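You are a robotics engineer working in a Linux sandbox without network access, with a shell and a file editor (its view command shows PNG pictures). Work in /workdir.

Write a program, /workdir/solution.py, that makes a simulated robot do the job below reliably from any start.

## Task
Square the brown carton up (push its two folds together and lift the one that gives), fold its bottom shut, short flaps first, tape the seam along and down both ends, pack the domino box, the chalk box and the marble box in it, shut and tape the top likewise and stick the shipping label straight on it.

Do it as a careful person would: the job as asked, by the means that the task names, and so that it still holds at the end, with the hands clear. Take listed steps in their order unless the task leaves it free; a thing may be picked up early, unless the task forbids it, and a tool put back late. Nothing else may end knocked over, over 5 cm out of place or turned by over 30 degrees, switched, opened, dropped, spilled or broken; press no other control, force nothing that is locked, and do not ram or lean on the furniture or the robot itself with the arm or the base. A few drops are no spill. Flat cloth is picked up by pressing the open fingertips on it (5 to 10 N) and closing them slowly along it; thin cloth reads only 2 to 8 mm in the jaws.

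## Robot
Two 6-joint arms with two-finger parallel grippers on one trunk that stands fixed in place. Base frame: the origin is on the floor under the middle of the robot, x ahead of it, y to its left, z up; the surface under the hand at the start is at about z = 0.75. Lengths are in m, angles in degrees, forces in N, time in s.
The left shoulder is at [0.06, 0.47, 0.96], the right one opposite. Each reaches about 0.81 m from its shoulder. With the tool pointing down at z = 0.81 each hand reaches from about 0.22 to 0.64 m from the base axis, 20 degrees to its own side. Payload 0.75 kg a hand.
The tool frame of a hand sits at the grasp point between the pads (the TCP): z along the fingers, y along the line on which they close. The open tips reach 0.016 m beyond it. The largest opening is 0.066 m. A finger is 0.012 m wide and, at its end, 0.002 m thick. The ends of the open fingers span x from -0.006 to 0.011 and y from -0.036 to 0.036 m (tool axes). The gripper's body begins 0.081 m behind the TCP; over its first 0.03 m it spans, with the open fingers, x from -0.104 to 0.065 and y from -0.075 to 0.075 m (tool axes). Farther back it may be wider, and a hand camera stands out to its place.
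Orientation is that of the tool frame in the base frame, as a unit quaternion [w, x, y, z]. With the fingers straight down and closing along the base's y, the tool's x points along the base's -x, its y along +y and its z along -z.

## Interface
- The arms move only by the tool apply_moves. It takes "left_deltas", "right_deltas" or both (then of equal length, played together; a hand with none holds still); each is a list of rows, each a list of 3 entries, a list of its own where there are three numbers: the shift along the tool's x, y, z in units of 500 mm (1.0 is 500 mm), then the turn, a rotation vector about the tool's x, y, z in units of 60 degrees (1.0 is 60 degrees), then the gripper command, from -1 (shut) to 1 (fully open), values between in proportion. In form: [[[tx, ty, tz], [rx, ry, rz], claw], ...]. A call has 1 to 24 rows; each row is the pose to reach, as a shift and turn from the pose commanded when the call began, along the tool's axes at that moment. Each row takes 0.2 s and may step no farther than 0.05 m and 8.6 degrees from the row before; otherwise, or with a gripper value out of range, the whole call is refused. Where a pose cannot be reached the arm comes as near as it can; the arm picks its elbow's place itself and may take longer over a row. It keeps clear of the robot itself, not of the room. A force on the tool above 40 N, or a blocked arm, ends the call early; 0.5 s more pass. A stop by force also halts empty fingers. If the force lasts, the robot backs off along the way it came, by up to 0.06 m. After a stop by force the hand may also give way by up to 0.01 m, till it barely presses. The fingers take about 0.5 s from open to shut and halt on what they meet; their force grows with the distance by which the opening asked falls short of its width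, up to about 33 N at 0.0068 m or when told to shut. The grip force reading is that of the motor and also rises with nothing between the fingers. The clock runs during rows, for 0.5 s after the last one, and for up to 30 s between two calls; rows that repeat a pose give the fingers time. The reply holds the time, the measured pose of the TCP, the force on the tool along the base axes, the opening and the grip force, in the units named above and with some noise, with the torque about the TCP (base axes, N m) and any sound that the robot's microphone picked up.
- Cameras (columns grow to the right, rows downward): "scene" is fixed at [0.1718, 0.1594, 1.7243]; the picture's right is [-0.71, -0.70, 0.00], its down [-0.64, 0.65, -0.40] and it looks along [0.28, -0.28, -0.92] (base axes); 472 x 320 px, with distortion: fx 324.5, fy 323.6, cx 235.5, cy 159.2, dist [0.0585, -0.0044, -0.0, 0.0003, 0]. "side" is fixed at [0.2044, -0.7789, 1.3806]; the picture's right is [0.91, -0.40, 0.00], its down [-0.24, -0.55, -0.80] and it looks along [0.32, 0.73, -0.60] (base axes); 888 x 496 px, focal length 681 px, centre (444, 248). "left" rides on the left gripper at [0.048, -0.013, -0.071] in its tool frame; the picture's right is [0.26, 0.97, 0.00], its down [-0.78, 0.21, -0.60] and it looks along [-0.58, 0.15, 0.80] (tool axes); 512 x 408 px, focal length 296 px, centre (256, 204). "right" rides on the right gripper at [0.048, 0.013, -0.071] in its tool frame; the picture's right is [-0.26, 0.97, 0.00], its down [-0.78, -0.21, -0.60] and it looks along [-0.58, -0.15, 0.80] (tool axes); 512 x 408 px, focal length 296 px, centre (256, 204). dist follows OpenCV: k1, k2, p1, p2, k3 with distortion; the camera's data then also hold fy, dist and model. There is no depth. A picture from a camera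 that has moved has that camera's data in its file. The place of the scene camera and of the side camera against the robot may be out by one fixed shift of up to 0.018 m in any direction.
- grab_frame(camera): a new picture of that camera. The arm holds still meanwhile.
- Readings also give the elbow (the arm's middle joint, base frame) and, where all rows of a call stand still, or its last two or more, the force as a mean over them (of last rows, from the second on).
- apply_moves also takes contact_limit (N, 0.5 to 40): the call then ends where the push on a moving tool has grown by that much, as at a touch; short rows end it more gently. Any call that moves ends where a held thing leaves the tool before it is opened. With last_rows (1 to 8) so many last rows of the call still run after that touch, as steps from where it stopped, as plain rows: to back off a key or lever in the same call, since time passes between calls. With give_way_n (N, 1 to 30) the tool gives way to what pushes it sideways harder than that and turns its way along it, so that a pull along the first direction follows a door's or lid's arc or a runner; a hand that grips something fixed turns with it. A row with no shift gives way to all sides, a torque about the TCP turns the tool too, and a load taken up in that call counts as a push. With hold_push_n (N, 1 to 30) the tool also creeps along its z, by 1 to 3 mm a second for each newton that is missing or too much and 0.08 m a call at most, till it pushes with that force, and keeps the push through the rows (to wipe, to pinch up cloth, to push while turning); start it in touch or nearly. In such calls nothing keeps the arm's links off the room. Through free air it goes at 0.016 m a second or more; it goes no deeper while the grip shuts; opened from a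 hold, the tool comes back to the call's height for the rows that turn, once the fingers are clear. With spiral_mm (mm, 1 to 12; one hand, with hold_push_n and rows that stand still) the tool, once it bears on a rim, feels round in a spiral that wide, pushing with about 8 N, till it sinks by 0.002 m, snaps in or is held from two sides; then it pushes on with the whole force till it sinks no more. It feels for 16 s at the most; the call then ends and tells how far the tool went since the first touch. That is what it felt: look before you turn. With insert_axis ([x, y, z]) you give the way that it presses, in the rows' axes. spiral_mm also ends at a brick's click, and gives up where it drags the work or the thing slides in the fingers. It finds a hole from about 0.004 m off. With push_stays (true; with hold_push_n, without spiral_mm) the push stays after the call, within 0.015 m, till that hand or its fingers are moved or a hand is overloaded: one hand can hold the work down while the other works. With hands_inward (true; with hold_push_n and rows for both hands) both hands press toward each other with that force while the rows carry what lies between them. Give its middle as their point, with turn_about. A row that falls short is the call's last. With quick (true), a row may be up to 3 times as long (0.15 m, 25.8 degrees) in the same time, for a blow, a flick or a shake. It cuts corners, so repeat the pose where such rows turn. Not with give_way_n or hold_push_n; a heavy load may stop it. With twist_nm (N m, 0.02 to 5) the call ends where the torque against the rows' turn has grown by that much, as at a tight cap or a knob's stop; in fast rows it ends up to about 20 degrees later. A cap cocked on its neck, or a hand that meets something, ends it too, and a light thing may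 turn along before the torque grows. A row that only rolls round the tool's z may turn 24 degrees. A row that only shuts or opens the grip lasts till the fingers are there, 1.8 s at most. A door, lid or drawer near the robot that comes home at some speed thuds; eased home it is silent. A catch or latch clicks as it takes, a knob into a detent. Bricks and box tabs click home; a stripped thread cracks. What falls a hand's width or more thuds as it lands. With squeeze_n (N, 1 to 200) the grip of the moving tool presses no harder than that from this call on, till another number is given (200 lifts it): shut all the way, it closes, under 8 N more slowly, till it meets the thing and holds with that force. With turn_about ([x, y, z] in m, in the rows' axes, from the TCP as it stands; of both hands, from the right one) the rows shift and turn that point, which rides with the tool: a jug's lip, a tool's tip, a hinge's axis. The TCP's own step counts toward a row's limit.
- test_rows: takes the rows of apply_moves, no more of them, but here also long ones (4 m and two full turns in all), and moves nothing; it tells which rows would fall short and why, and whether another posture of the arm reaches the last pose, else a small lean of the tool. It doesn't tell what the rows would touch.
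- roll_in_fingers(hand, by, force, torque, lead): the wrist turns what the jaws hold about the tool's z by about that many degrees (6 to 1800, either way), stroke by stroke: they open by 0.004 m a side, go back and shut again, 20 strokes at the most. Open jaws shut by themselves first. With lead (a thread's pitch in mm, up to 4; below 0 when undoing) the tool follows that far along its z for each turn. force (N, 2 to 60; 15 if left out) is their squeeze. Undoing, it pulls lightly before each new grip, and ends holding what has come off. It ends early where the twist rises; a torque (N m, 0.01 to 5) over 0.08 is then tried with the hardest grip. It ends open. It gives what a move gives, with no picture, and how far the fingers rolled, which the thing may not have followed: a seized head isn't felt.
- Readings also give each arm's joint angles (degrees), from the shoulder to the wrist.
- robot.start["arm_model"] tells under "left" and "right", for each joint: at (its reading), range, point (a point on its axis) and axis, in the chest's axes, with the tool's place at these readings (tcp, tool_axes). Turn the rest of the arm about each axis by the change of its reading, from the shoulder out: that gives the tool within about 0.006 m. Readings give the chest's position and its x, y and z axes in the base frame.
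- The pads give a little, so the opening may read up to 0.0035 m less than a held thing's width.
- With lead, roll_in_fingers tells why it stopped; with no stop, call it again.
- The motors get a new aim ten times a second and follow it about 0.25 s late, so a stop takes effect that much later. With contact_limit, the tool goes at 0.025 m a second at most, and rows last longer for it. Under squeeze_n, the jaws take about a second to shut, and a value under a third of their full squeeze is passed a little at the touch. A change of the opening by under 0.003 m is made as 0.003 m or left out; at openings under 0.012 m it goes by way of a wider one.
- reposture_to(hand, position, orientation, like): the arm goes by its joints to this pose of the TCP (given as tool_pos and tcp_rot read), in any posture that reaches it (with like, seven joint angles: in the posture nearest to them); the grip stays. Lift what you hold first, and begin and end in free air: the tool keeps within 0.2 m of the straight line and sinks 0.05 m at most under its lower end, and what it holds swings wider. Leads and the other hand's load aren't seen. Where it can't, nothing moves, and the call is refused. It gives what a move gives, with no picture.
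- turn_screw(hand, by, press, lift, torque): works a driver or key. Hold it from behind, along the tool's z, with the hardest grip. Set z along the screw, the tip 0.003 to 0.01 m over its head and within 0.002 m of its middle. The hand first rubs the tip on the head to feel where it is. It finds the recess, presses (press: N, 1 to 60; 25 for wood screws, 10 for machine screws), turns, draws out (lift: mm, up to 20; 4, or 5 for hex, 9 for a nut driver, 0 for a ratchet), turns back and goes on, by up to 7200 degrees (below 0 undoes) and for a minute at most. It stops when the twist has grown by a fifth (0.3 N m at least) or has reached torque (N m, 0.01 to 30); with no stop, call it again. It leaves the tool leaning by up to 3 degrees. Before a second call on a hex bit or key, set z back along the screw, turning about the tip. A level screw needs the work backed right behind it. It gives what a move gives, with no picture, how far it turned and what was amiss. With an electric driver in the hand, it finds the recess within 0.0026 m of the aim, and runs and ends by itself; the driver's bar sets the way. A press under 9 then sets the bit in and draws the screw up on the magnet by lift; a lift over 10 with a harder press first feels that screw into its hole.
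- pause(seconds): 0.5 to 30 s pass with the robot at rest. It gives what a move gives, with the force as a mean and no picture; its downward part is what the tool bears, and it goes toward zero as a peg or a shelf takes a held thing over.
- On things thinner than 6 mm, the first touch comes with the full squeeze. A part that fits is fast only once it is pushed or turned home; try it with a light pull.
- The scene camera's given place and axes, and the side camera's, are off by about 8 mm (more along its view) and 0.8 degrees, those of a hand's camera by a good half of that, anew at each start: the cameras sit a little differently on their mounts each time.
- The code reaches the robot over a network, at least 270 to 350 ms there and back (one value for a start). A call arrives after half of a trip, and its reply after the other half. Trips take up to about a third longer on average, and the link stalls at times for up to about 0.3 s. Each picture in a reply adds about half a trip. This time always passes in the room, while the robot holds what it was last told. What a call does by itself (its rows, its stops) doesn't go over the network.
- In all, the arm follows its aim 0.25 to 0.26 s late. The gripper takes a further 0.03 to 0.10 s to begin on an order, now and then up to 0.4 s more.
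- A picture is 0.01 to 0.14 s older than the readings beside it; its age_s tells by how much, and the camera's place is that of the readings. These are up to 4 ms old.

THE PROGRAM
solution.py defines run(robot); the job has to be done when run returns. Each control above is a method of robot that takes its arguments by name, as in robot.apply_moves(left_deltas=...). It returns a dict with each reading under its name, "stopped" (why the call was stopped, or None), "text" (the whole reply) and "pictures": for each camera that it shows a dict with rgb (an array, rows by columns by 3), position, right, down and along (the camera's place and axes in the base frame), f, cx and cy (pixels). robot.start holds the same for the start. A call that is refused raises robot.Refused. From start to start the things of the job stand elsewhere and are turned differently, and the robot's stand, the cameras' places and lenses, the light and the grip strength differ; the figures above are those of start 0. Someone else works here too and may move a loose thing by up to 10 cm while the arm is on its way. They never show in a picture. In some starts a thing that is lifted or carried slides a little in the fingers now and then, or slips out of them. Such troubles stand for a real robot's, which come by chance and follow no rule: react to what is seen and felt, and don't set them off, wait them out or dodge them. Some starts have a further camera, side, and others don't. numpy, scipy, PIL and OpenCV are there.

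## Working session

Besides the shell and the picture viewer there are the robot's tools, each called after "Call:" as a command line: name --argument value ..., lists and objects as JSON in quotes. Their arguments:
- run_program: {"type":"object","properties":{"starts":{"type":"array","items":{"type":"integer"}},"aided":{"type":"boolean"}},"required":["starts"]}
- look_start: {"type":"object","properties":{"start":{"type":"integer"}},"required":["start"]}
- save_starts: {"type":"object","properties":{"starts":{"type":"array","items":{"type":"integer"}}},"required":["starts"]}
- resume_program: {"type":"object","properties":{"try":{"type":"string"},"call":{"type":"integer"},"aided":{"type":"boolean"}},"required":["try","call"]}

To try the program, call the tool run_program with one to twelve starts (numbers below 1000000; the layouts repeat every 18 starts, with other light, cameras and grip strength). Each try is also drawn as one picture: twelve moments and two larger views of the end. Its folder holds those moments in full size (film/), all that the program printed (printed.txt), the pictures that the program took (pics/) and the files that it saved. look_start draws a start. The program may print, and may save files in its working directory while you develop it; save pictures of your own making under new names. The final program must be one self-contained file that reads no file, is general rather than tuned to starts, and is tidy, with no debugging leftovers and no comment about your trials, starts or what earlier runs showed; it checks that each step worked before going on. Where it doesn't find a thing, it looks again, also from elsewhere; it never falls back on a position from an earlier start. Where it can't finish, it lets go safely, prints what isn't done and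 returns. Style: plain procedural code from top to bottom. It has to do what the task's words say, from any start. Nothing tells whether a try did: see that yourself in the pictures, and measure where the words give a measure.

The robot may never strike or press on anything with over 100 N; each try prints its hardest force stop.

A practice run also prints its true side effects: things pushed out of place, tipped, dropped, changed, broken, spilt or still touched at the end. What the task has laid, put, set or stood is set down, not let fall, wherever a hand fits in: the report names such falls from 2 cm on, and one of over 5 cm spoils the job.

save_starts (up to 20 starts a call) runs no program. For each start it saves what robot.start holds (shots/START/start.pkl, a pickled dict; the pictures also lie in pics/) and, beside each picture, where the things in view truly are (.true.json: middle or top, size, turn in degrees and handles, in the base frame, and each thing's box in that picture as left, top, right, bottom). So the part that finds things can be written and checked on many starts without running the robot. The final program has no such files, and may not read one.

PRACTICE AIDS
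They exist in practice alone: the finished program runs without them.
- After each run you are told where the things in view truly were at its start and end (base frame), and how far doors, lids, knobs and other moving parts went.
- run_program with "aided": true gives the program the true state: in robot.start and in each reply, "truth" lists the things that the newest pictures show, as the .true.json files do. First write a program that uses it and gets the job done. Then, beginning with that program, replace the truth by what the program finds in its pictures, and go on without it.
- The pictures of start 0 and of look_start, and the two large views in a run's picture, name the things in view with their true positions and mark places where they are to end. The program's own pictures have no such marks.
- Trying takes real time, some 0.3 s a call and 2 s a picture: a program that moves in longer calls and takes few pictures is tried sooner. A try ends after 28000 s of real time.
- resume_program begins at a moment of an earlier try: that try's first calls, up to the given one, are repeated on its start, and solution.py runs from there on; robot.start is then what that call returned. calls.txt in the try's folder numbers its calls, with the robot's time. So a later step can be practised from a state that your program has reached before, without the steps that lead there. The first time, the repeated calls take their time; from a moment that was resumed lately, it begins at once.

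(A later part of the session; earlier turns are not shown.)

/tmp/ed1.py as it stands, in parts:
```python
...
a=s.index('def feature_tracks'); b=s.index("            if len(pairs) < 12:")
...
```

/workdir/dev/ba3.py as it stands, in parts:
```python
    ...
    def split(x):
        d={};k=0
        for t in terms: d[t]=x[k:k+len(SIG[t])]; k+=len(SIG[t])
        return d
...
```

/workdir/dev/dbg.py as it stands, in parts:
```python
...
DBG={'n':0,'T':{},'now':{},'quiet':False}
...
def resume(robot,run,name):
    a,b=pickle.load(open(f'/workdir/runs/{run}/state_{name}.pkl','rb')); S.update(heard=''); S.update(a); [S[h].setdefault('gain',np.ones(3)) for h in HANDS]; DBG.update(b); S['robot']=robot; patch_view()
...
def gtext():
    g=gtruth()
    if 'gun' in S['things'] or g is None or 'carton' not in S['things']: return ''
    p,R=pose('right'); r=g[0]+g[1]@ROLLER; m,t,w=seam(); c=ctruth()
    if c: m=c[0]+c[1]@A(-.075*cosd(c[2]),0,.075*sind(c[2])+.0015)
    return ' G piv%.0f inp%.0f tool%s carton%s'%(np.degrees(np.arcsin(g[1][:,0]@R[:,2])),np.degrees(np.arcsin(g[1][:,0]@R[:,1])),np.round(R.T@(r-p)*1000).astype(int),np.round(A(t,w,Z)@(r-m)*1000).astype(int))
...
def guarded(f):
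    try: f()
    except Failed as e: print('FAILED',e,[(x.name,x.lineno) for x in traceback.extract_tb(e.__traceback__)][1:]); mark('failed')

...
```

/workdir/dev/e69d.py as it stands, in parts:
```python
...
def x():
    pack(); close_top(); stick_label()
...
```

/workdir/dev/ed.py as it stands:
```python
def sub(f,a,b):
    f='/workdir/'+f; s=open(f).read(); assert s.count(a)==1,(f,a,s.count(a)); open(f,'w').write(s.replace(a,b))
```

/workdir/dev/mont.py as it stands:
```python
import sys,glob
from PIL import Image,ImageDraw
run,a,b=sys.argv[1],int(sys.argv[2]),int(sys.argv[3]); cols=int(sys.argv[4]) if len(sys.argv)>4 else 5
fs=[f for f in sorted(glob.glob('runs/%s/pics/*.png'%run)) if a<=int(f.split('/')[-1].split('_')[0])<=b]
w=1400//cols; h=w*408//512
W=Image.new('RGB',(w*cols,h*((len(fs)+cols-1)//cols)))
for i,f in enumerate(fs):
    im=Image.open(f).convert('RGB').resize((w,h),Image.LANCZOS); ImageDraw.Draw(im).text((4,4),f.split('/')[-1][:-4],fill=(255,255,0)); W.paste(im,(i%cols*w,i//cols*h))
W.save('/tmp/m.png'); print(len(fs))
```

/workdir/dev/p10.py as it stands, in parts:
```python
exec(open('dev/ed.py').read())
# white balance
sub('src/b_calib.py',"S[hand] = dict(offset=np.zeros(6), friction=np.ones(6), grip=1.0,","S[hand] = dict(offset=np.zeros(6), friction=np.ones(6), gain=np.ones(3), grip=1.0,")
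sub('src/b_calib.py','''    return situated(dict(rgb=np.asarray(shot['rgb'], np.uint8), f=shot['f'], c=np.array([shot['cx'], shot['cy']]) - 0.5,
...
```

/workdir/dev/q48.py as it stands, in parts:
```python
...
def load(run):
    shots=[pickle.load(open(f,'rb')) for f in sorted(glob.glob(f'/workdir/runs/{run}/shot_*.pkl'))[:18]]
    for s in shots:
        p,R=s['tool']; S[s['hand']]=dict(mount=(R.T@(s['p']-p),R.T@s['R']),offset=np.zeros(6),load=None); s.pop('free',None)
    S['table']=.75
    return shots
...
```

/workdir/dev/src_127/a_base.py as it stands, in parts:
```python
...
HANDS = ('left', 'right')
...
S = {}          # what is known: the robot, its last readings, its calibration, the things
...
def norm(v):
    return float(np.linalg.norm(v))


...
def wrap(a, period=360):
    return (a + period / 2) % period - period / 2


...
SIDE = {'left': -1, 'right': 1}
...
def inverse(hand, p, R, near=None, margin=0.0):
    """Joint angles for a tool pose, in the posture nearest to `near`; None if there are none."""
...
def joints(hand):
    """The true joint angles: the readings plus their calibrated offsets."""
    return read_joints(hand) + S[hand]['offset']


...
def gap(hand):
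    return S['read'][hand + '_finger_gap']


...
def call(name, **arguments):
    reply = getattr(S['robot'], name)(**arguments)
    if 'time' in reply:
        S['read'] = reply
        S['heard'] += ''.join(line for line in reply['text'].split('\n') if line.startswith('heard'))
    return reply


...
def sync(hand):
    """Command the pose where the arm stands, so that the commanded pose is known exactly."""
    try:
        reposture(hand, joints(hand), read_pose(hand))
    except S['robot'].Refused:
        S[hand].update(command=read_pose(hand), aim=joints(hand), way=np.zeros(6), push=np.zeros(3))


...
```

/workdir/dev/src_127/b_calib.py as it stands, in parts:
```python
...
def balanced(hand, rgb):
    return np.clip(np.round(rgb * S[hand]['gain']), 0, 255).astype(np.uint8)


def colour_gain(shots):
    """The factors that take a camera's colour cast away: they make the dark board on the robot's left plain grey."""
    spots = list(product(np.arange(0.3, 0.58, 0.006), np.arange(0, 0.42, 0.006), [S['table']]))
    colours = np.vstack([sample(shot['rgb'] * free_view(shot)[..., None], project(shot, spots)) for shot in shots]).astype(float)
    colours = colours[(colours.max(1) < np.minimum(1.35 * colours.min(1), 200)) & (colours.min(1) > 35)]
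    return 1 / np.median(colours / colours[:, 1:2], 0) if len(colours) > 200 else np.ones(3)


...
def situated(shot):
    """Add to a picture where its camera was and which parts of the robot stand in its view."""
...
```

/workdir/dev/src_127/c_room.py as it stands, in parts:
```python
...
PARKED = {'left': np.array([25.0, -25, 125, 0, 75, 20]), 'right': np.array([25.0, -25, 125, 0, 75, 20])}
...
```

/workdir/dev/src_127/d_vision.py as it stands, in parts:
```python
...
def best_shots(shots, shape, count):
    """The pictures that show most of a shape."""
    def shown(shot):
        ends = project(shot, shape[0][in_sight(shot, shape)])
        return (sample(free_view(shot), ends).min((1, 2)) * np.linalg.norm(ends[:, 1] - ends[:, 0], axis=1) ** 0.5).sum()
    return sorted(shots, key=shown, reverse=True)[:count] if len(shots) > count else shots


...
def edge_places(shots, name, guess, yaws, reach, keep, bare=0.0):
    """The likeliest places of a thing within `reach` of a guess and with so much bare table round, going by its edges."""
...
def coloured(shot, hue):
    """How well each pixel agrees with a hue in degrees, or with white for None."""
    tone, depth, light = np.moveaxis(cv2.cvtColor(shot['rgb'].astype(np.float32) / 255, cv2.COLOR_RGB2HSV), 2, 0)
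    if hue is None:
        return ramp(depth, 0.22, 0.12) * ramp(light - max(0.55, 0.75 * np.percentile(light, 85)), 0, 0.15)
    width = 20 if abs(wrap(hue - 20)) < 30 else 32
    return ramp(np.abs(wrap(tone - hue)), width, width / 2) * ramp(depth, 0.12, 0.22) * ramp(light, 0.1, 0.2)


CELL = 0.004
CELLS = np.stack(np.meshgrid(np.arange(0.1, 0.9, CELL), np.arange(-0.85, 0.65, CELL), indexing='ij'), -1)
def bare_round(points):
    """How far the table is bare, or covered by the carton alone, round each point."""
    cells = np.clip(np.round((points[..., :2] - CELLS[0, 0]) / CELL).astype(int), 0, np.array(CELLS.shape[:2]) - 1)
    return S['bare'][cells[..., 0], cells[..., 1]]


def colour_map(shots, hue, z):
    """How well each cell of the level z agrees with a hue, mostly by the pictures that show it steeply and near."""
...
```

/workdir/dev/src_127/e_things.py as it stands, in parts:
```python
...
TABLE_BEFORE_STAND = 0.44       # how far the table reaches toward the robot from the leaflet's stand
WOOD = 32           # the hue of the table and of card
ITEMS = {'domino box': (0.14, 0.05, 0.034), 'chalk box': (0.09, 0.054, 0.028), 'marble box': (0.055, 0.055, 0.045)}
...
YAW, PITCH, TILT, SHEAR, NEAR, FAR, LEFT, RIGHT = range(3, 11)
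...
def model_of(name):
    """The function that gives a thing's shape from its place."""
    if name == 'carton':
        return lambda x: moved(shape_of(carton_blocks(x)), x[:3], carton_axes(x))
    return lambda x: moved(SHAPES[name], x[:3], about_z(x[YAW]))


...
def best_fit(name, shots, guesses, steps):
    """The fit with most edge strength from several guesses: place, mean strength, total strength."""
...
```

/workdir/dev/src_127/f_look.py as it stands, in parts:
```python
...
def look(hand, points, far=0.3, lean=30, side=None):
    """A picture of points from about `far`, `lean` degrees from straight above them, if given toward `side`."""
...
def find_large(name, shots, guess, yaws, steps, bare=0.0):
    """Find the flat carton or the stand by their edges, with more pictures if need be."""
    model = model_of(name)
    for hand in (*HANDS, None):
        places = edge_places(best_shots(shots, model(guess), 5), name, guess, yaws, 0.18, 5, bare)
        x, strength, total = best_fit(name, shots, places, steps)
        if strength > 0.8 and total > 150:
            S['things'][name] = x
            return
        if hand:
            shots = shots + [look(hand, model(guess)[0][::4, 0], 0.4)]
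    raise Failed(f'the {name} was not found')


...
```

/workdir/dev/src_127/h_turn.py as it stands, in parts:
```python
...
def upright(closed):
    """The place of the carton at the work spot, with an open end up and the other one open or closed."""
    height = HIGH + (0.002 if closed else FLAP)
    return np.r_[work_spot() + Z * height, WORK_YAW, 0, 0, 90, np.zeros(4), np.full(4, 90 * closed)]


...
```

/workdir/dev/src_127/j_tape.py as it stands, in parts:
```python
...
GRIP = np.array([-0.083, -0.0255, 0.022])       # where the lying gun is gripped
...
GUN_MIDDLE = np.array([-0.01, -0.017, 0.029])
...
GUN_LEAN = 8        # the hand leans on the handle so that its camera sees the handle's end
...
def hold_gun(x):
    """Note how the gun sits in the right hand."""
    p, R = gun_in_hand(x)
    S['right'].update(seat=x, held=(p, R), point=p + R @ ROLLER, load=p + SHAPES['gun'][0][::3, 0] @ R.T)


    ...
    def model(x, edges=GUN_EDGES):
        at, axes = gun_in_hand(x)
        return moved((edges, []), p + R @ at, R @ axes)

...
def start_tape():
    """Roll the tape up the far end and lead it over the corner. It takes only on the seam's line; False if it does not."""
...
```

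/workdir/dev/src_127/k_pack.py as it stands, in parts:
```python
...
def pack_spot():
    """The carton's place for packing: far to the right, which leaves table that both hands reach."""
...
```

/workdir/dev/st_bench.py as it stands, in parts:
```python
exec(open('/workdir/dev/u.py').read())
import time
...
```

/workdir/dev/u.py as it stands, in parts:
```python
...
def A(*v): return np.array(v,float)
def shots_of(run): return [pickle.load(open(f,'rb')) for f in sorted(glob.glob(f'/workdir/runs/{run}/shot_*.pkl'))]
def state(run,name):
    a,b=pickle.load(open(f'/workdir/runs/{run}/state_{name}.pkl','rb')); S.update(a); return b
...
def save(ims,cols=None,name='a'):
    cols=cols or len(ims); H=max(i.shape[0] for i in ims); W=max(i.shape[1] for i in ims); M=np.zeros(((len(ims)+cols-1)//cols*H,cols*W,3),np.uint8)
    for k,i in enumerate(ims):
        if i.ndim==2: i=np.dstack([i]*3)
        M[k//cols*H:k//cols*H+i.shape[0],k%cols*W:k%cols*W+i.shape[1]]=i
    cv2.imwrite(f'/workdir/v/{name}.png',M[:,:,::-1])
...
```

Call:
run_program --starts '[370,409]' --aided true

```text
start 370: the program ran to its end; ended at 52 s after 38 calls; force stops 0; side effects: none; picture: runs/128_start370/film.png
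truly, at the start (base frame, m): brown carton middle [0.448, -0.08, 0.752], turned -108.0 degrees; domino box middle [0.368, 0.176, 0.773], turned -87.0 degrees; brown carton inside top [0.406, -0.067, 0.828], turned -108.0 degrees; chalk box middle [0.46, 0.16, 0.77], turned -80.0 degrees; marble box middle [0.454, 0.27, 0.778], turned -76.0 degrees; shipping label middle [0.582, 0.197, 0.831], turned -84.0 degrees; brown carton front bottom flap middle [0.364, -0.053, 0.752], turned to 0.0 degrees (shut 90.0, open 0.0); brown carton left bottom flap middle [0.378, -0.021, 0.758], turned to 0.0 degrees (shut 90.0, open 0.0); brown carton back bottom flap middle [0.319, -0.196, 0.761], turned to 0.0 degrees (shut 90.0, open 0.0); brown carton left wall middle [0.459, -0.047, 0.758], turned to 2.0 degrees (shut 90.0, open 0.0); brown carton back wall middle [0.403, -0.223, 0.761], turned to 178.0 degrees (shut 90.0, open 0.0); brown carton right bottom flap middle [0.312, -0.231, 0.754], turned to -0.0 degrees (shut 90.0, open 0.0); brown carton right wall middle [0.393, -0.257, 0.754], turned to 2.0 degrees (shut 90.0, open 0.0); brown carton front top flap middle [0.533, -0.107, 0.752], turned to 0.0 degrees (shut 90.0, open 0.0); brown carton left top flap middle [0.54, -0.072, 0.758], turned to 0.0 degrees (shut 90.0, open 0.0); brown carton back top flap middle [0.488, -0.25, 0.761], turned to 0.0 degrees (shut 90.0, open 0.0)
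truly, at the end (base frame, m): brown carton middle [0.448, -0.08, 0.752], turned -108.0 degrees; domino box middle [0.368, 0.176, 0.773], turned -87.0 degrees; brown carton inside top [0.406, -0.067, 0.828], turned -108.0 degrees; chalk box middle [0.46, 0.16, 0.77], turned -80.0 degrees; marble box middle [0.454, 0.27, 0.778], turned -76.0 degrees; shipping label middle [0.582, 0.197, 0.831], turned -84.0 degrees; red tape gun middle [0.474, -0.493, 0.785], turned 13.0 degrees; green side board middle [0.476, -0.507, 0.753], turned -87.0 degrees; brown carton right wall middle [0.393, -0.257, 0.754], turned to 2.0 degrees (shut 90.0, open 0.0); brown carton right top flap middle [0.474, -0.282, 0.754], turned to -0.0 degrees (shut 90.0, open 0.0); brown carton back wall middle [0.403, -0.223, 0.761], turned to 178.0 degrees (shut 90.0, open 0.0); brown carton back top flap middle [0.488, -0.25, 0.761], turned to 0.0 degrees (shut 90.0, open 0.0); brown carton right bottom flap middle [0.312, -0.231, 0.754], turned to -0.0 degrees (shut 90.0, open 0.0); brown carton back bottom flap middle [0.319, -0.196, 0.761], turned to 0.0 degrees (shut 90.0, open 0.0); black packing board middle [0.479, 0.222, 0.753], turned -84.0 degrees; brown carton left bottom flap middle [0.378, -0.021, 0.758], turned to 0.0 degrees (shut 90.0, open 0.0)
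truly, parts that move: brown carton front bottom flap turns from 90 (shut) to 0 (open) degrees: 0 at the start, 0 to 0 on the way, 0 at the end; brown carton left bottom flap turns from 90 (shut) to 0 (open) degrees: 0 at the start, 0 to 0 on the way, 0 at the end; brown carton back bottom flap turns from 90 (shut) to 0 (open) degrees: 0 at the start, 0 to 0 on the way, 0 at the end; brown carton left wall turns from 90 (shut) to 0 (open) degrees: 2 at the start, 2 to 2 on the way, 2 at the end; brown carton back wall turns from 90 (shut) to 0 (open) degrees: 178 at the start, 178 to 178 on the way, 178 at the end; brown carton right bottom flap turns from 90 (shut) to 0 (open) degrees: -0 at the start, -0 to -0 on the way, -0 at the end; brown carton right wall turns from 90 (shut) to 0 (open) degrees: 2 at the start, 2 to 2 on the way, 2 at the end; brown carton front top flap turns from 90 (shut) to 0 (open) degrees: 0 at the start, 0 to 0 on the way, 0 at the end

start 409: the program ran to its end; ended at 52 s after 38 calls; force stops 0; side effects: none; picture: runs/128_start409/film.png
truly, at the start (base frame, m): brown carton middle [0.401, -0.146, 0.752], turned -75.0 degrees; domino box middle [0.317, 0.08, 0.773], turned -92.0 degrees; brown carton inside top [0.358, -0.157, 0.828], turned -75.0 degrees; chalk box middle [0.407, 0.057, 0.77], turned -85.0 degrees; marble box middle [0.409, 0.168, 0.778], turned -81.0 degrees; shipping label middle [0.532, 0.086, 0.831], turned -89.0 degrees; brown carton left wall middle [0.392, -0.112, 0.758], turned to 2.0 degrees (shut 90.0, open 0.0); brown carton front bottom flap middle [0.315, -0.168, 0.752], turned to 0.0 degrees (shut 90.0, open 0.0); brown carton left bottom flap middle [0.31, -0.133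, 0.758], turned to 0.0 degrees (shut 90.0, open 0.0); brown carton back wall middle [0.438, -0.291, 0.761], turned to 178.0 degrees (shut 90.0, open 0.0); brown carton back bottom flap middle [0.352, -0.313, 0.761], turned to 0.0 degrees (shut 90.0, open 0.0); brown carton left top flap middle [0.474, -0.091, 0.758], turned to 0.0 degrees (shut 90.0, open 0.0); brown carton front top flap middle [0.487, -0.124, 0.752], turned to 0.0 degrees (shut 90.0, open 0.0); brown carton right wall middle [0.447, -0.325, 0.754], turned to 2.0 degrees (shut 90.0, open 0.0); brown carton right bottom flap middle [0.365, -0.346, 0.754], turned to -0.0 degrees (shut 90.0, open 0.0); brown carton back top flap middle [0.524, -0.269, 0.761], turned to 0.0 degrees (shut 90.0, open 0.0)
truly, at the end (base frame, m): brown carton middle [0.401, -0.146, 0.752], turned -75.0 degrees; domino box middle [0.317, 0.08, 0.773], turned -92.0 degrees; brown carton inside top [0.358, -0.157, 0.828], turned -75.0 degrees; chalk box middle [0.407, 0.057, 0.77], turned -85.0 degrees; marble box middle [0.409, 0.168, 0.778], turned -81.0 degrees; shipping label middle [0.532, 0.086, 0.831], turned -89.0 degrees; brown carton right bottom flap middle [0.365, -0.346, 0.754], turned to -0.0 degrees (shut 90.0, open 0.0); brown carton back bottom flap middle [0.352, -0.313, 0.761], turned to 0.0 degrees (shut 90.0, open 0.0); brown carton right wall middle [0.447, -0.325, 0.754], turned to 2.0 degrees (shut 90.0, open 0.0); brown carton back wall middle [0.438, -0.291, 0.761], turned to 178.0 degrees (shut 90.0, open 0.0); red tape gun middle [0.426, -0.594, 0.785], turned 12.0 degrees; brown carton right top flap middle [0.529, -0.304, 0.754], turned to -0.0 degrees (shut 90.0, open 0.0); green side board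 middle [0.428, -0.608, 0.753], turned -88.0 degrees; brown carton back top flap middle [0.524, -0.269, 0.761], turned to 0.0 degrees (shut 90.0, open 0.0); black packing board middle [0.431, 0.118, 0.753], turned -89.0 degrees; brown carton front bottom flap middle [0.315, -0.168, 0.752], turned to 0.0 degrees (shut 90.0, open 0.0)
truly, parts that move: brown carton left wall turns from 90 (shut) to 0 (open) degrees: 2 at the start, 2 to 2 on the way, 2 at the end; brown carton front bottom flap turns from 90 (shut) to 0 (open) degrees: 0 at the start, 0 to 0 on the way, 0 at the end; brown carton left bottom flap turns from 90 (shut) to 0 (open) degrees: 0 at the start, 0 to 0 on the way, 0 at the end; brown carton back wall turns from 90 (shut) to 0 (open) degrees: 178 at the start, 178 to 178 on the way, 178 at the end; brown carton back bottom flap turns from 90 (shut) to 0 (open) degrees: 0 at the start, 0 to 0 on the way, 0 at the end; brown carton left top flap turns from 90 (shut) to 0 (open) degrees: 0 at the start, 0 to 0 on the way, 0 at the end; brown carton front top flap turns from 90 (shut) to 0 (open) degrees: 0 at the start, 0 to 0 on the way, 0 at the end; brown carton right wall turns from 90 (shut) to 0 (open) degrees: 2 at the start, 2 to 2 on the way, 2 at the end
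```

```bash
cd /workdir; cat >> dev/u.py <<'E'
def png_shot(folder,n,gap_=.066):
    f=glob.glob(f'/workdir/{folder}/{n:03d}_[lr]*.png')[0]; j=json.load(open(f[:-3]+'json')); h=f.split('_')[-1][:-4]
    j0=json.load(open(f'/workdir/{folder}/000_{h}.json'))
    Rm=Rotation.from_matrix(np.column_stack({'left':([0.26,0.97,0],[-0.78,0.21,-0.60],[-0.58,0.15,0.80]),'right':([-0.26,0.97,0],[-0.78,-0.21,-0.60],[-0.58,-0.15,0.80])}[h])).as_matrix(); pm=A(.048,.013*SIDE[h],-.071)
    if 'mount0' in S[h]: pm,Rm=S[h]['mount0']
    Rc=Rotation.from_matrix(np.column_stack([j['right'],j['down'],j['along']])).as_matrix(); R=Rc@Rm.T
    q=inverse(h,A(*j['position'])-R@pm,R,near=S.get('near'))
    return situated(dict(rgb=balanced(h,cv2.imread(f)[:,:,::-1]),f=j['f'],c=A(j['cx'],j['cy'])-.5,hand=h,q=q,other=PARKED[h],gap=gap_))
E
cat > /tmp/a.py <<'E'
exec(open('/workdir/dev/u.py').read())
state('128_start409','survey1')
s=png_shot('dev/keep/p409',587); x=upright(True); x[NEAR:RIGHT+1]=90; S['things']={'carton':x}
f=best_fit('carton',[s],edge_places([s],'carton',x,x[YAW]+np.arange(-18,19,6),.06,3),np.r_[.001,.001,.0004,.4,np.zeros(11)]); print(f)
print('--- 370')
state('128_start370','survey1'); shots=[situated(dict(s,rgb=balanced(s['hand'],s['rgb']))) for s in shots_of('128_start370')[:18]]
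for s in shots: s.pop('free',None)
print(S['left']['gain'],S['right']['gain'],S['things']['carton'][:4])
guess=np.r_[0.42, -0.18, S['table'] + 0.006, 90, 0, 90, 2, np.zeros(8)]; name='carton'; model=model_of(name); st=[0.001, 0.001, 0, 0.3] + [0] * 11
print(bare_round(S['things']['carton'][:3]))
places = edge_places(best_shots(shots, model(guess), 5), name, guess, range(48, 136, 6), 0.18, 5, .085)
for p in places: 
    r=best_fit(name,shots,[p],st); print(p[:4],r[0][:4],r[1:])
save([(np.minimum(S['bare']*2000,255)).astype(np.uint8),(colour_map(shots,WOOD,S['table'])*255).astype(np.uint8)]+[cv2.resize(shots[k]['rgb'],None,fx=.5,fy=.5) for k in (5,11)])
E
python /tmp/a.py
```

```text
(array([  0.3852,  -0.1519,   0.8039, -24.0332,   0.    ,   0.    ,  90.    ,  90.    ,  90.    ,  90.    ,  90.    ,  90.    ,  90.    ,  90.    ,  90.    ]), 1.685615483823633, 262.0970945533726)
--- 370
[0.9926 1.     1.0328] [0.8939 1.     1.1154] [ 0.4313 -0.1553  0.7598 72.4217]
0.1124372
[ 0.432  -0.16    0.7598 72.    ] [ 0.4314 -0.1554  0.7598 72.3342] (1.3297003587392138, 1392.8972267738563)
[ 0.408  -0.152   0.7598 66.    ] [ 0.4313 -0.1551  0.7598 72.4228] (1.329828710723778, 1388.831306996267)
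[ 0.408  -0.096   0.7598 96.    ] [ 0.4006 -0.0944  0.7598 95.06  ] (0.44609782972772577, 526.2480529402833)
[ 0.392  -0.144   0.7598 90.    ] [ 0.3576 -0.1318  0.7598 71.9606] (1.0088089163081126, 1085.064163146454)
[ 0.456  -0.152   0.7598 84.    ] [ 0.4315 -0.1552  0.7598 72.3768] (1.3269201138860776, 1387.1789017288725)
```

View /workdir/v/a.png

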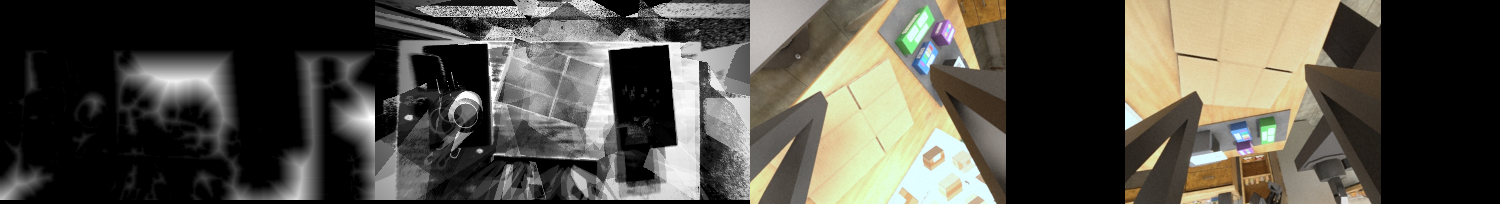

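```bash
cd /workdir; cat > dev/expo.py <<'E'
import glob,pickle,numpy as np,cv2,sys
seen={}
for d in sorted(glob.glob('runs/*_start*')):
    k=int(d.split('start')[1]); 
    if k in seen: continue
    try: ims=[pickle.load(open(d+'/shot_%03d.pkl'%n,'rb')) for n in (17,26)]
    except Exception: continue
    if [s['hand'] for s in ims]!=['left','right']: continue
    seen[k]=[((s['rgb'][...,0]>250).mean(),np.percentile(s['rgb'][...,1],80),np.abs(cv2.Laplacian(s['rgb'][...,1].astype(np.float32),-1)).mean()) for s in ims]
K=list(seen); V=np.array([seen[k] for k in K]); print(len(K))
for h in (0,1):
    for j,n in enumerate(('clip','g80','lap')):
        o=np.argsort(V[:,h,j]); print(h,n,[(K[i],round(V[i,h,j],2)) for i in o[:3]],round(np.median(V[:,h,j]),2),[(K[i],round(V[i,h,j],2)) for i in o[-5:]])
E
python dev/expo.py | sed 's/np.float64//g'; python - <<'E'
import pickle,numpy as np
s=pickle.load(open('/workdir/runs/128_start370/shot_026.pkl','rb')); print(s['rgb'][60:200:20,256]); print(np.bincount(s['rgb'][...,0].ravel())[235:])
E
```

```text
82
0 clip [(0, (0.0)), (3, (0.0)), (4, (0.0))] 0.01 [(95, (0.1)), (11, (0.13)), (113, (0.14)), (53, (0.16)), (23, (0.22))]
0 g80 [(0, (128.0)), (63, (148.0)), (55, (150.0))] 179.0 [(59, (216.0)), (95, (216.0)), (41, (218.0)), (113, (221.0)), (23, (234.0))]
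0 lap [(3, (3.76)), (53, (4.02)), (279, (4.1))] 9.3 [(127, (15.22)), (62, (15.36)), (123, (15.56)), (78, (16.19)), (55, (16.3))]
1 clip [(20, (0.0)), (24, (0.0)), (36, (0.0))] 0.0 [(46, (0.17)), (80, (0.2)), (15, (0.22)), (370, (0.3)), (37, (0.51))]
1 g80 [(92, (127.0)), (71, (142.0)), (40, (143.0))] 185.0 [(73, (216.0)), (80, (217.0)), (129, (220.0)), (15, (222.0)), (37, (248.0))]
1 lap [(10, (4.0)), (103, (4.09)), (92, (4.09))] 7.37 [(100, (13.09)), (124, (13.45)), (62, (13.86)), (113, (14.86)), (2, (15.2))]
[[248 201 137]
 [253 203 141]
 [252 206 143]
 [255 211 146]
 [250 201 141]
 [255 216 152]
 [252 201 140]]
[  421   533   595   744   848  1016  1245  1426  1700  1924  2259  2392
  2875  3141  3492  4433  5310  6547  7762  8588 33516]
```

```bash
cd /workdir; ls -d runs/*_start37 runs/*_start23 runs/*_start15; tail -n2 runs/*_start37/printed.txt | cut -c1-200; grep -n "bare_round\|S\['bare'\]\|WOOD" src/*.py | cut -c1-190; cat > /tmp/a.py <<'E'
exec(open('/workdir/dev/u.py').read())
old=balanced
def new(hand, rgb):
    return np.clip(np.maximum(np.round(rgb * S[hand]['gain']), 2.0 * rgb - 255), 0, 255).astype(np.uint8)
ims=[]
for r in [sorted(glob.glob('runs/*_start%d/state_survey1.pkl'%k))[-1].split('/')[1] for k in (370,37,80,92)]:
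    state(r,'survey1'); raw=shots_of(r)[:18]
    for s in raw: s.pop('free',None)
    for h in HANDS: S[h]['gain']=colour_gain([situated(dict(s)) for s in raw if s['hand']==h])
    print(r,S['left']['gain'],S['right']['gain'])
    for b in (old,new):
        shots=[situated(dict(s,rgb=b(s['hand'],s['rgb']))) for s in raw]
        ims.append((colour_map(shots,WOOD,S['table'])*255).astype(np.uint8))
    ims.append((np.minimum(colour_map(shots,WOOD,S['table'])+colour_map(shots,52,S['table']),1)*255).astype(np.uint8))
    ims.append(cv2.resize(shots[11]['rgb'],None,fx=.5,fy=.5)[:200])
save(ims,4)
E
python /tmp/a.py
```

```text
runs/087_start23
runs/097_start15
runs/098_start37
The carton is packed, taped and labelled.
src/d_vision.py:121:    grid = grid[bare_round(guess[:3] + grid) >= bare] if bare else grid
src/d_vision.py:148:def bare_round(points):
src/d_vision.py:151:    return S['bare'][cells[..., 0], cells[..., 1]]
src/e_things.py:7:WOOD = 32           # the hue of the table and of card
src/f_look.py:83:    bare = (colour_map(shots, WOOD, S['table']) > 0.4) & (CELLS[..., 0] > S['things']['stand'][0] - TABLE_BEFORE_STAND)
src/f_look.py:84:    S['bare'] = cv2.distanceTransform(cv2.morphologyEx(bare.astype(np.uint8), cv2.MORPH_CLOSE, np.ones((3, 3))), cv2.DIST_L2, 3) * CELL
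src/g_square.py:90:        return stance + 5 * ramp(bare_round(ends).min(), 0.025, 0) ** 2 + (place is not x) * (bother + 6 * norm(place[:2] - x[:2]))
src/j_tape.py:44:    return coloured(shot, WOOD) * (cv2.cvtColor(shot['rgb'], cv2.COLOR_RGB2HSV)[..., 1] > 100)
src/k_pack.py:14:    x[1] -= max([far for far in np.arange(0, 0.101, 0.01) if bare_round(side - Y * far).min() > 0.012] or [0])
src/k_pack.py:85:        free, bare = [clearance((points, 0), boxes) for points in edges], [bare_round(points).min() > 0 for points in edges]
src/k_pack.py:180:        bare, on_board = bare_round(points).min(), bare_round(0.6 * points + 0.4 * place[:3]).max() == 0 and on_table(place)
128_start370 [0.9932 1.     1.0323] [0.8941 1.     1.1154]
098_start37 [0.9817 1.     0.9778] [0.9648 1.     1.    ]
115_start80 [1.     1.     0.9948] [1.     1.     0.9652]
115_start92 [1.   1.   1.01] [0.9643 1.     1.0133]
```

View /workdir/v/a.png

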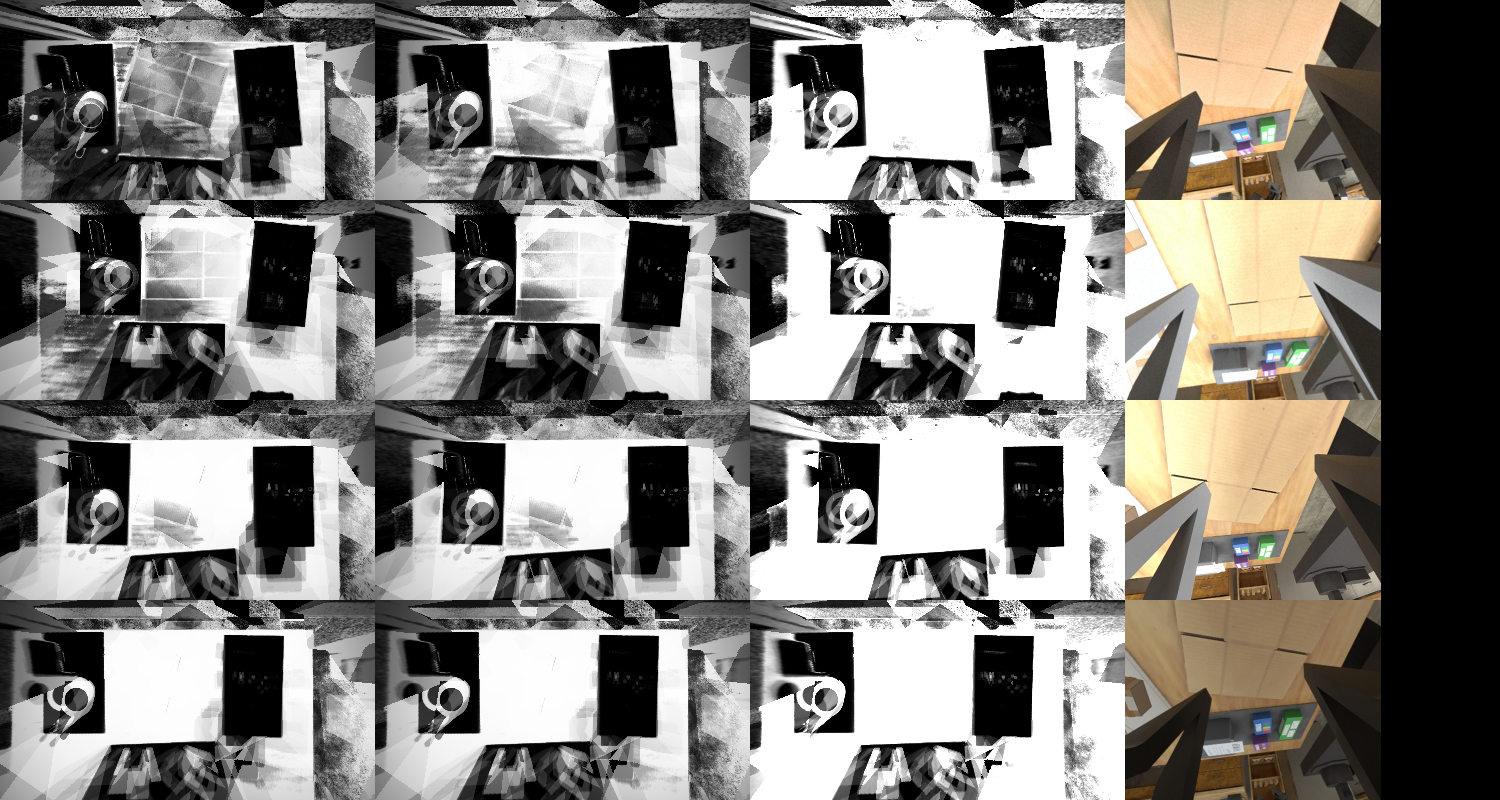

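```bash
cd /workdir; python - <<'E'
exec(open('dev/ed.py').read())
sub('src/b_calib.py','''    return np.clip(np.round(rgb * S[hand]['gain']), 0, 255).astype(np.uint8)
''','''    """A picture without its camera's colour cast. What is overexposed stays at full brightness."""
    return np.clip(np.round(rgb * S[hand]['gain']), 2.0 * rgb - 255, 255).astype(np.uint8)
''')
sub('src/d_vision.py',"width = 20 if abs(wrap(hue - 20)) < 30 else 32","width = 20 if hue <= AMBER else 32")
sub('src/e_things.py',"WOOD = 32           # the hue of the table and of card\n","AMBER = 32          # the hue of the tape\nWOOD = 42           # the hue of the table and of card, from shaded to overexposed\n")
sub('src/j_tape.py',"coloured(shot, WOOD)","coloured(shot, AMBER)")
sub('src/f_look.py','''            shots = shots + [look(hand, model(guess)[0][::4, 0], 0.4)]
''','''            shots, bare = shots + [look(hand, model(guess)[0][::4, 0], 0.4)], max(0, bare - 0.05)
''')
E
cat > /tmp/a.py <<'E'
exec(open('/workdir/dev/u.py').read())
cv2.setNumThreads(1)
seen=set(); out=[]
for f in sorted(glob.glob('runs/*/state_survey1.pkl'))[::-1][int(sys.argv[1])::2]:
    r=f.split('/')[1]; k=r.split('start')[1]
    if k in seen: continue
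    seen.add(k); state(r,'survey1')
    try: raw=[pickle.load(open(g,'rb')) for g in sorted(glob.glob(f'runs/{r}/shot_0[0-3]*.pkl'))[:18]]
    except Exception: continue
    if len(raw)<18: continue
    for s in raw: s.pop('free',None)
    for h in HANDS: S[h]['gain']=colour_gain([situated(dict(s)) for s in raw if s['hand']==h])
    shots=[situated(dict(s,rgb=balanced(s['hand'],s['rgb']))) for s in raw]
    res=[]
    for hue in (32,42):
        bare = (colour_map(shots, hue, S['table']) > 0.4) & (CELLS[..., 0] > S['things']['stand'][0] - TABLE_BEFORE_STAND)
        S['bare'] = cv2.distanceTransform(cv2.morphologyEx(bare.astype(np.uint8), cv2.MORPH_CLOSE, np.ones((3, 3))), cv2.DIST_L2, 3) * CELL
        res.append((round(float(bare_round(S['things']['carton'][:3]))*1000),round(pack_spot()[1]*1000),int((S['bare'][40:100,100:270]>0).sum()/100)))
    if np.abs(np.subtract(*res)).max()>5: print(r,res)
print(len(seen))
E
export OMP_NUM_THREADS=1; python /tmp/a.py 0 & python /tmp/a.py 1; wait
cat dev/full.py > dev/e86.py; cat >> dev/e86.py <<'E'
def part():
    x=upright(True); x[:4]=(0.3852,-0.1519,0.8039,-24.03); x[NEAR:RIGHT+1]=90; S['things']['carton']=x; S['aside']=0
    for n in ITEMS: del S['things'][n]
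    g=S['things'].pop('gun')
    call('pause',seconds=0.5); sync('right'); S['right']['grip']=-1.0; S['left']['aim']=joints('left')
    hold_gun(np.r_[np.zeros(4), GUN_LEAN, 0]); S['right']['squeeze']=max(S['read']['right_grasp_force'], 15); print('squeeze',S['right']['squeeze'])
    S['right']['weight'] = Z * 4.5, S['right']['held'][1] @ (GUN_MIDDLE - GRIP)
    print(start_tape())
_rt=roll_to
def roll_to(*a):
    _rt(*a); print(np.round(A(*a[:2]),3),round(norm(a[3]),1),S['heard'],gtext(),gap('right'))
def run(robot):
    resume(robot,'128_start409','survey1'); DBG['quiet']=True
    guarded(part)
E
bash dev/mk.sh e86.py
```

```text
098_start37 [(158, -190, 72), (194, -190, 73)]
40
115_start96 [(204, -240, 83), (206, -250, 83)]
087_start24 [(206, -240, 83), (206, -250, 83)]
41
```

Call:
resume_program --try "127_start409" --call 547 --aided true

```text
start 409: the program ran to its end; ended at 1232 s after 30 calls; force stops 0; side effects: parcel back top is still touched; parcel front top is still touched; parcel gun is still touched; picture: runs/129_start409/film.png
truly, at the start (base frame, m): brown carton middle [0.401, -0.146, 0.752], turned -75.0 degrees; domino box middle [0.317, 0.08, 0.773], turned -92.0 degrees; brown carton inside top [0.358, -0.157, 0.828], turned -75.0 degrees; chalk box middle [0.407, 0.057, 0.77], turned -85.0 degrees; marble box middle [0.409, 0.168, 0.778], turned -81.0 degrees; shipping label middle [0.532, 0.086, 0.831], turned -89.0 degrees; brown carton left wall middle [0.392, -0.112, 0.758], turned to 2.0 degrees (shut 90.0, open 0.0); brown carton front bottom flap middle [0.315, -0.168, 0.752], turned to 0.0 degrees (shut 90.0, open 0.0); brown carton left bottom flap middle [0.31, -0.133, 0.758], turned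 to 0.0 degrees (shut 90.0, open 0.0); brown carton back wall middle [0.438, -0.291, 0.761], turned to 178.0 degrees (shut 90.0, open 0.0); brown carton back bottom flap middle [0.352, -0.313, 0.761], turned to 0.0 degrees (shut 90.0, open 0.0); brown carton left top flap middle [0.474, -0.091, 0.758], turned to 0.0 degrees (shut 90.0, open 0.0); brown carton front top flap middle [0.487, -0.124, 0.752], turned to 0.0 degrees (shut 90.0, open 0.0); brown carton right wall middle [0.447, -0.325, 0.754], turned to 2.0 degrees (shut 90.0, open 0.0); brown carton right bottom flap middle [0.365, -0.346, 0.754], turned to -0.0 degrees (shut 90.0, open 0.0); brown carton back top flap middle [0.524, -0.269, 0.761], turned to 0.0 degrees (shut 90.0, open 0.0)
truly, at the end (base frame, m): brown carton middle [0.357, -0.225, 0.802], turned 155.0 degrees; domino box middle [0.371, -0.145, 0.774], turned -25.0 degrees; brown carton inside top [0.389, -0.156, 0.758], turned 155.0 degrees; chalk box middle [0.357, -0.141, 0.805], turned 155.0 degrees; marble box middle [0.461, -0.192, 0.78], turned 67.0 degrees; shipping label middle [0.532, 0.086, 0.831], turned -89.0 degrees; brown carton right top flap middle [0.321, -0.123, 0.849], turned to 90.0 degrees (shut 90.0, open 0.0); brown carton right wall middle [0.286, -0.108, 0.802], turned to 88.5 degrees (shut 90.0, open 0.0); brown carton back top flap middle [0.402, -0.119, 0.853], turned to 90.3 degrees (shut 90.0, open 0.0); brown carton front top flap middle [0.373, -0.191, 0.853], turned to 90.3 degrees (shut 90.0, open 0.0); red tape gun middle [0.498, -0.221, 1.016], turned 4.0 degrees; brown carton right bottom flap middle [0.321, -0.123, 0.755], turned to 89.7 degrees (shut 90.0, open 0.0); brown carton back wall middle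 [0.418, -0.084, 0.802], turned to 91.5 degrees (shut 90.0, open 0.0); brown carton back bottom flap middle [0.402, -0.119, 0.752], turned to 90.0 degrees (shut 90.0, open 0.0); brown carton front bottom flap middle [0.373, -0.191, 0.752], turned to 90.0 degrees (shut 90.0, open 0.0); brown carton left top flap middle [0.454, -0.186, 0.849], turned to 90.0 degrees (shut 90.0, open 0.0)
truly, parts that move: brown carton left wall turns from 90 (shut) to 0 (open) degrees: 2 at the start, 2 to 135 on the way, 88.5 at the end; brown carton front bottom flap turns from 90 (shut) to 0 (open) degrees: 0 at the start, -1.5 to 90.3 on the way, 90 at the end; brown carton left bottom flap turns from 90 (shut) to 0 (open) degrees: 0 at the start, 0 to 110.7 on the way, 89.7 at the end; brown carton back wall turns from 90 (shut) to 0 (open) degrees: 178 at the start, 45 to 178 on the way, 91.5 at the end; brown carton back bottom flap turns from 90 (shut) to 0 (open) degrees: 0 at the start, -2.1 to 90.4 on the way, 90 at the end; brown carton left top flap turns from 90 (shut) to 0 (open) degrees: 0 at the start, -1.3 to 105.4 on the way, 90 at the end; brown carton front top flap turns from 90 (shut) to 0 (open) degrees: 0 at the start, -66.1 to 90.3 on the way, 90.3 at the end; brown carton right wall turns from 90 (shut) to 0 (open) degrees: 2 at the start, 2 to 135 on the way, 88.5 at the end
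squeeze 21.0
[-0.126 -0.006] 4.0   G piv-2 inp-9 tool[199  -5 -13] carton[-125    1   -5] 0.0238
[-0.126  0.034] 4.6   G piv-1 inp-14 tool[199 -21  -9] carton[-124    4   31] 0.0254
[-0.126 -0.006] 4.8   G piv2 inp-15 tool[205 -28   0] carton[-125   23  -13] 0.0258
[-0.126  0.034] 5.6   G piv2 inp-20 tool[202 -44   0] carton[-124   22   24] 0.0278
[-0.126 -0.006] 4.8 heard: rip  G piv4 inp-15 tool[213 -30   5] carton[-125    9  -19] 0.0258
[-0.126  0.034] 5.6 heard: rip, snap, rip  G piv4 inp-21 tool[210 -52   5] carton[-126    5   14] 0.0282
True
```

```bash
cd /workdir; cat runs/129_start409/log.txt | cut -c1-170; ls runs/129_start409/*.pkl; python dev/mont.py 129_start409 1 900 4; grep -h "see_gun" runs/11*/log.txt runs/120*/log.txt | awk '{print}' | python -c "
import sys,re,numpy as np
R=[]
for l in sys.stdin:
    v=[float(x) for x in re.findall(r'-?\d+\.?\d*',l)]
    if len(v)>=10: R.append(v[1:10])
R=np.array(R); print(len(R)); 
for r in R[np.argsort(-R[:,6])[:12]]: print(r)
"
```

```text
43 see_gun [195.6  34.5 -13.7] piv -3.0  G piv-3 inp-0 tool[195  25 -17] carton[-94  21 125]
46 see_roller [-0.002 12.863]  G piv-4 inp0 tool[194  28 -17] carton[-93  -1 109]
58 roll_tape [-126.   34.] 5.6 heard: rip, snap, rip  G piv4 inp-21 tool[210 -52   5] carton[-126    5   14]
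62 see_gun [200.4  34.5  -8.5] piv -1.3  G piv3 inp-1 tool[221  23   0] carton[-133    9   63]
66 see_roller [ 0.008 15.747]  G piv3 inp-0 tool[223  27   0] carton[-106    1   65]
68 start_tape True  G piv2 inp0 tool[221  30  -2] carton[-105   -2   66]
runs/129_start409/shot_043.pkl
runs/129_start409/shot_046.pkl
runs/129_start409/shot_062.pkl
runs/129_start409/shot_066.pkl
4
98
[198.   34.5  -7.6  -1.3  -1.   -1.  201.   32.   -9. ]
[201.7  34.5 -17.3  -3.2  -4.   -0.  201.   36.  -18. ]
[194.1  34.5 -13.4  -1.6  -2.    0.  198.   34.  -14. ]
[199.8  34.5  -7.9  -0.4  -1.   -1.  198.   33.   -9. ]
[197.4  34.5 -24.   -5.2  -5.    1.  196.   39.  -23. ]
[190.8  34.5 -21.3  -4.1  -3.    1.  195.   36.  -17. ]
[191.9  34.5 -20.3  -4.4  -5.   -2.  195.   32.  -24. ]
[191.   34.5 -19.6  -4.8  -5.   -2.  195.   32.  -25. ]
[193.3  34.5 -10.6  -2.2  -3.   -2.  195.   30.  -13. ]
[192.8  34.5 -14.4  -2.8  -3.    0.  194.   37.   -6. ]
[196.2  34.5 -14.   -1.6  -1.   -1.  194.   34.  -10. ]
[190.7  34.5 -15.2  -3.7  -3.   -1.  194.   36.  -24. ]
```

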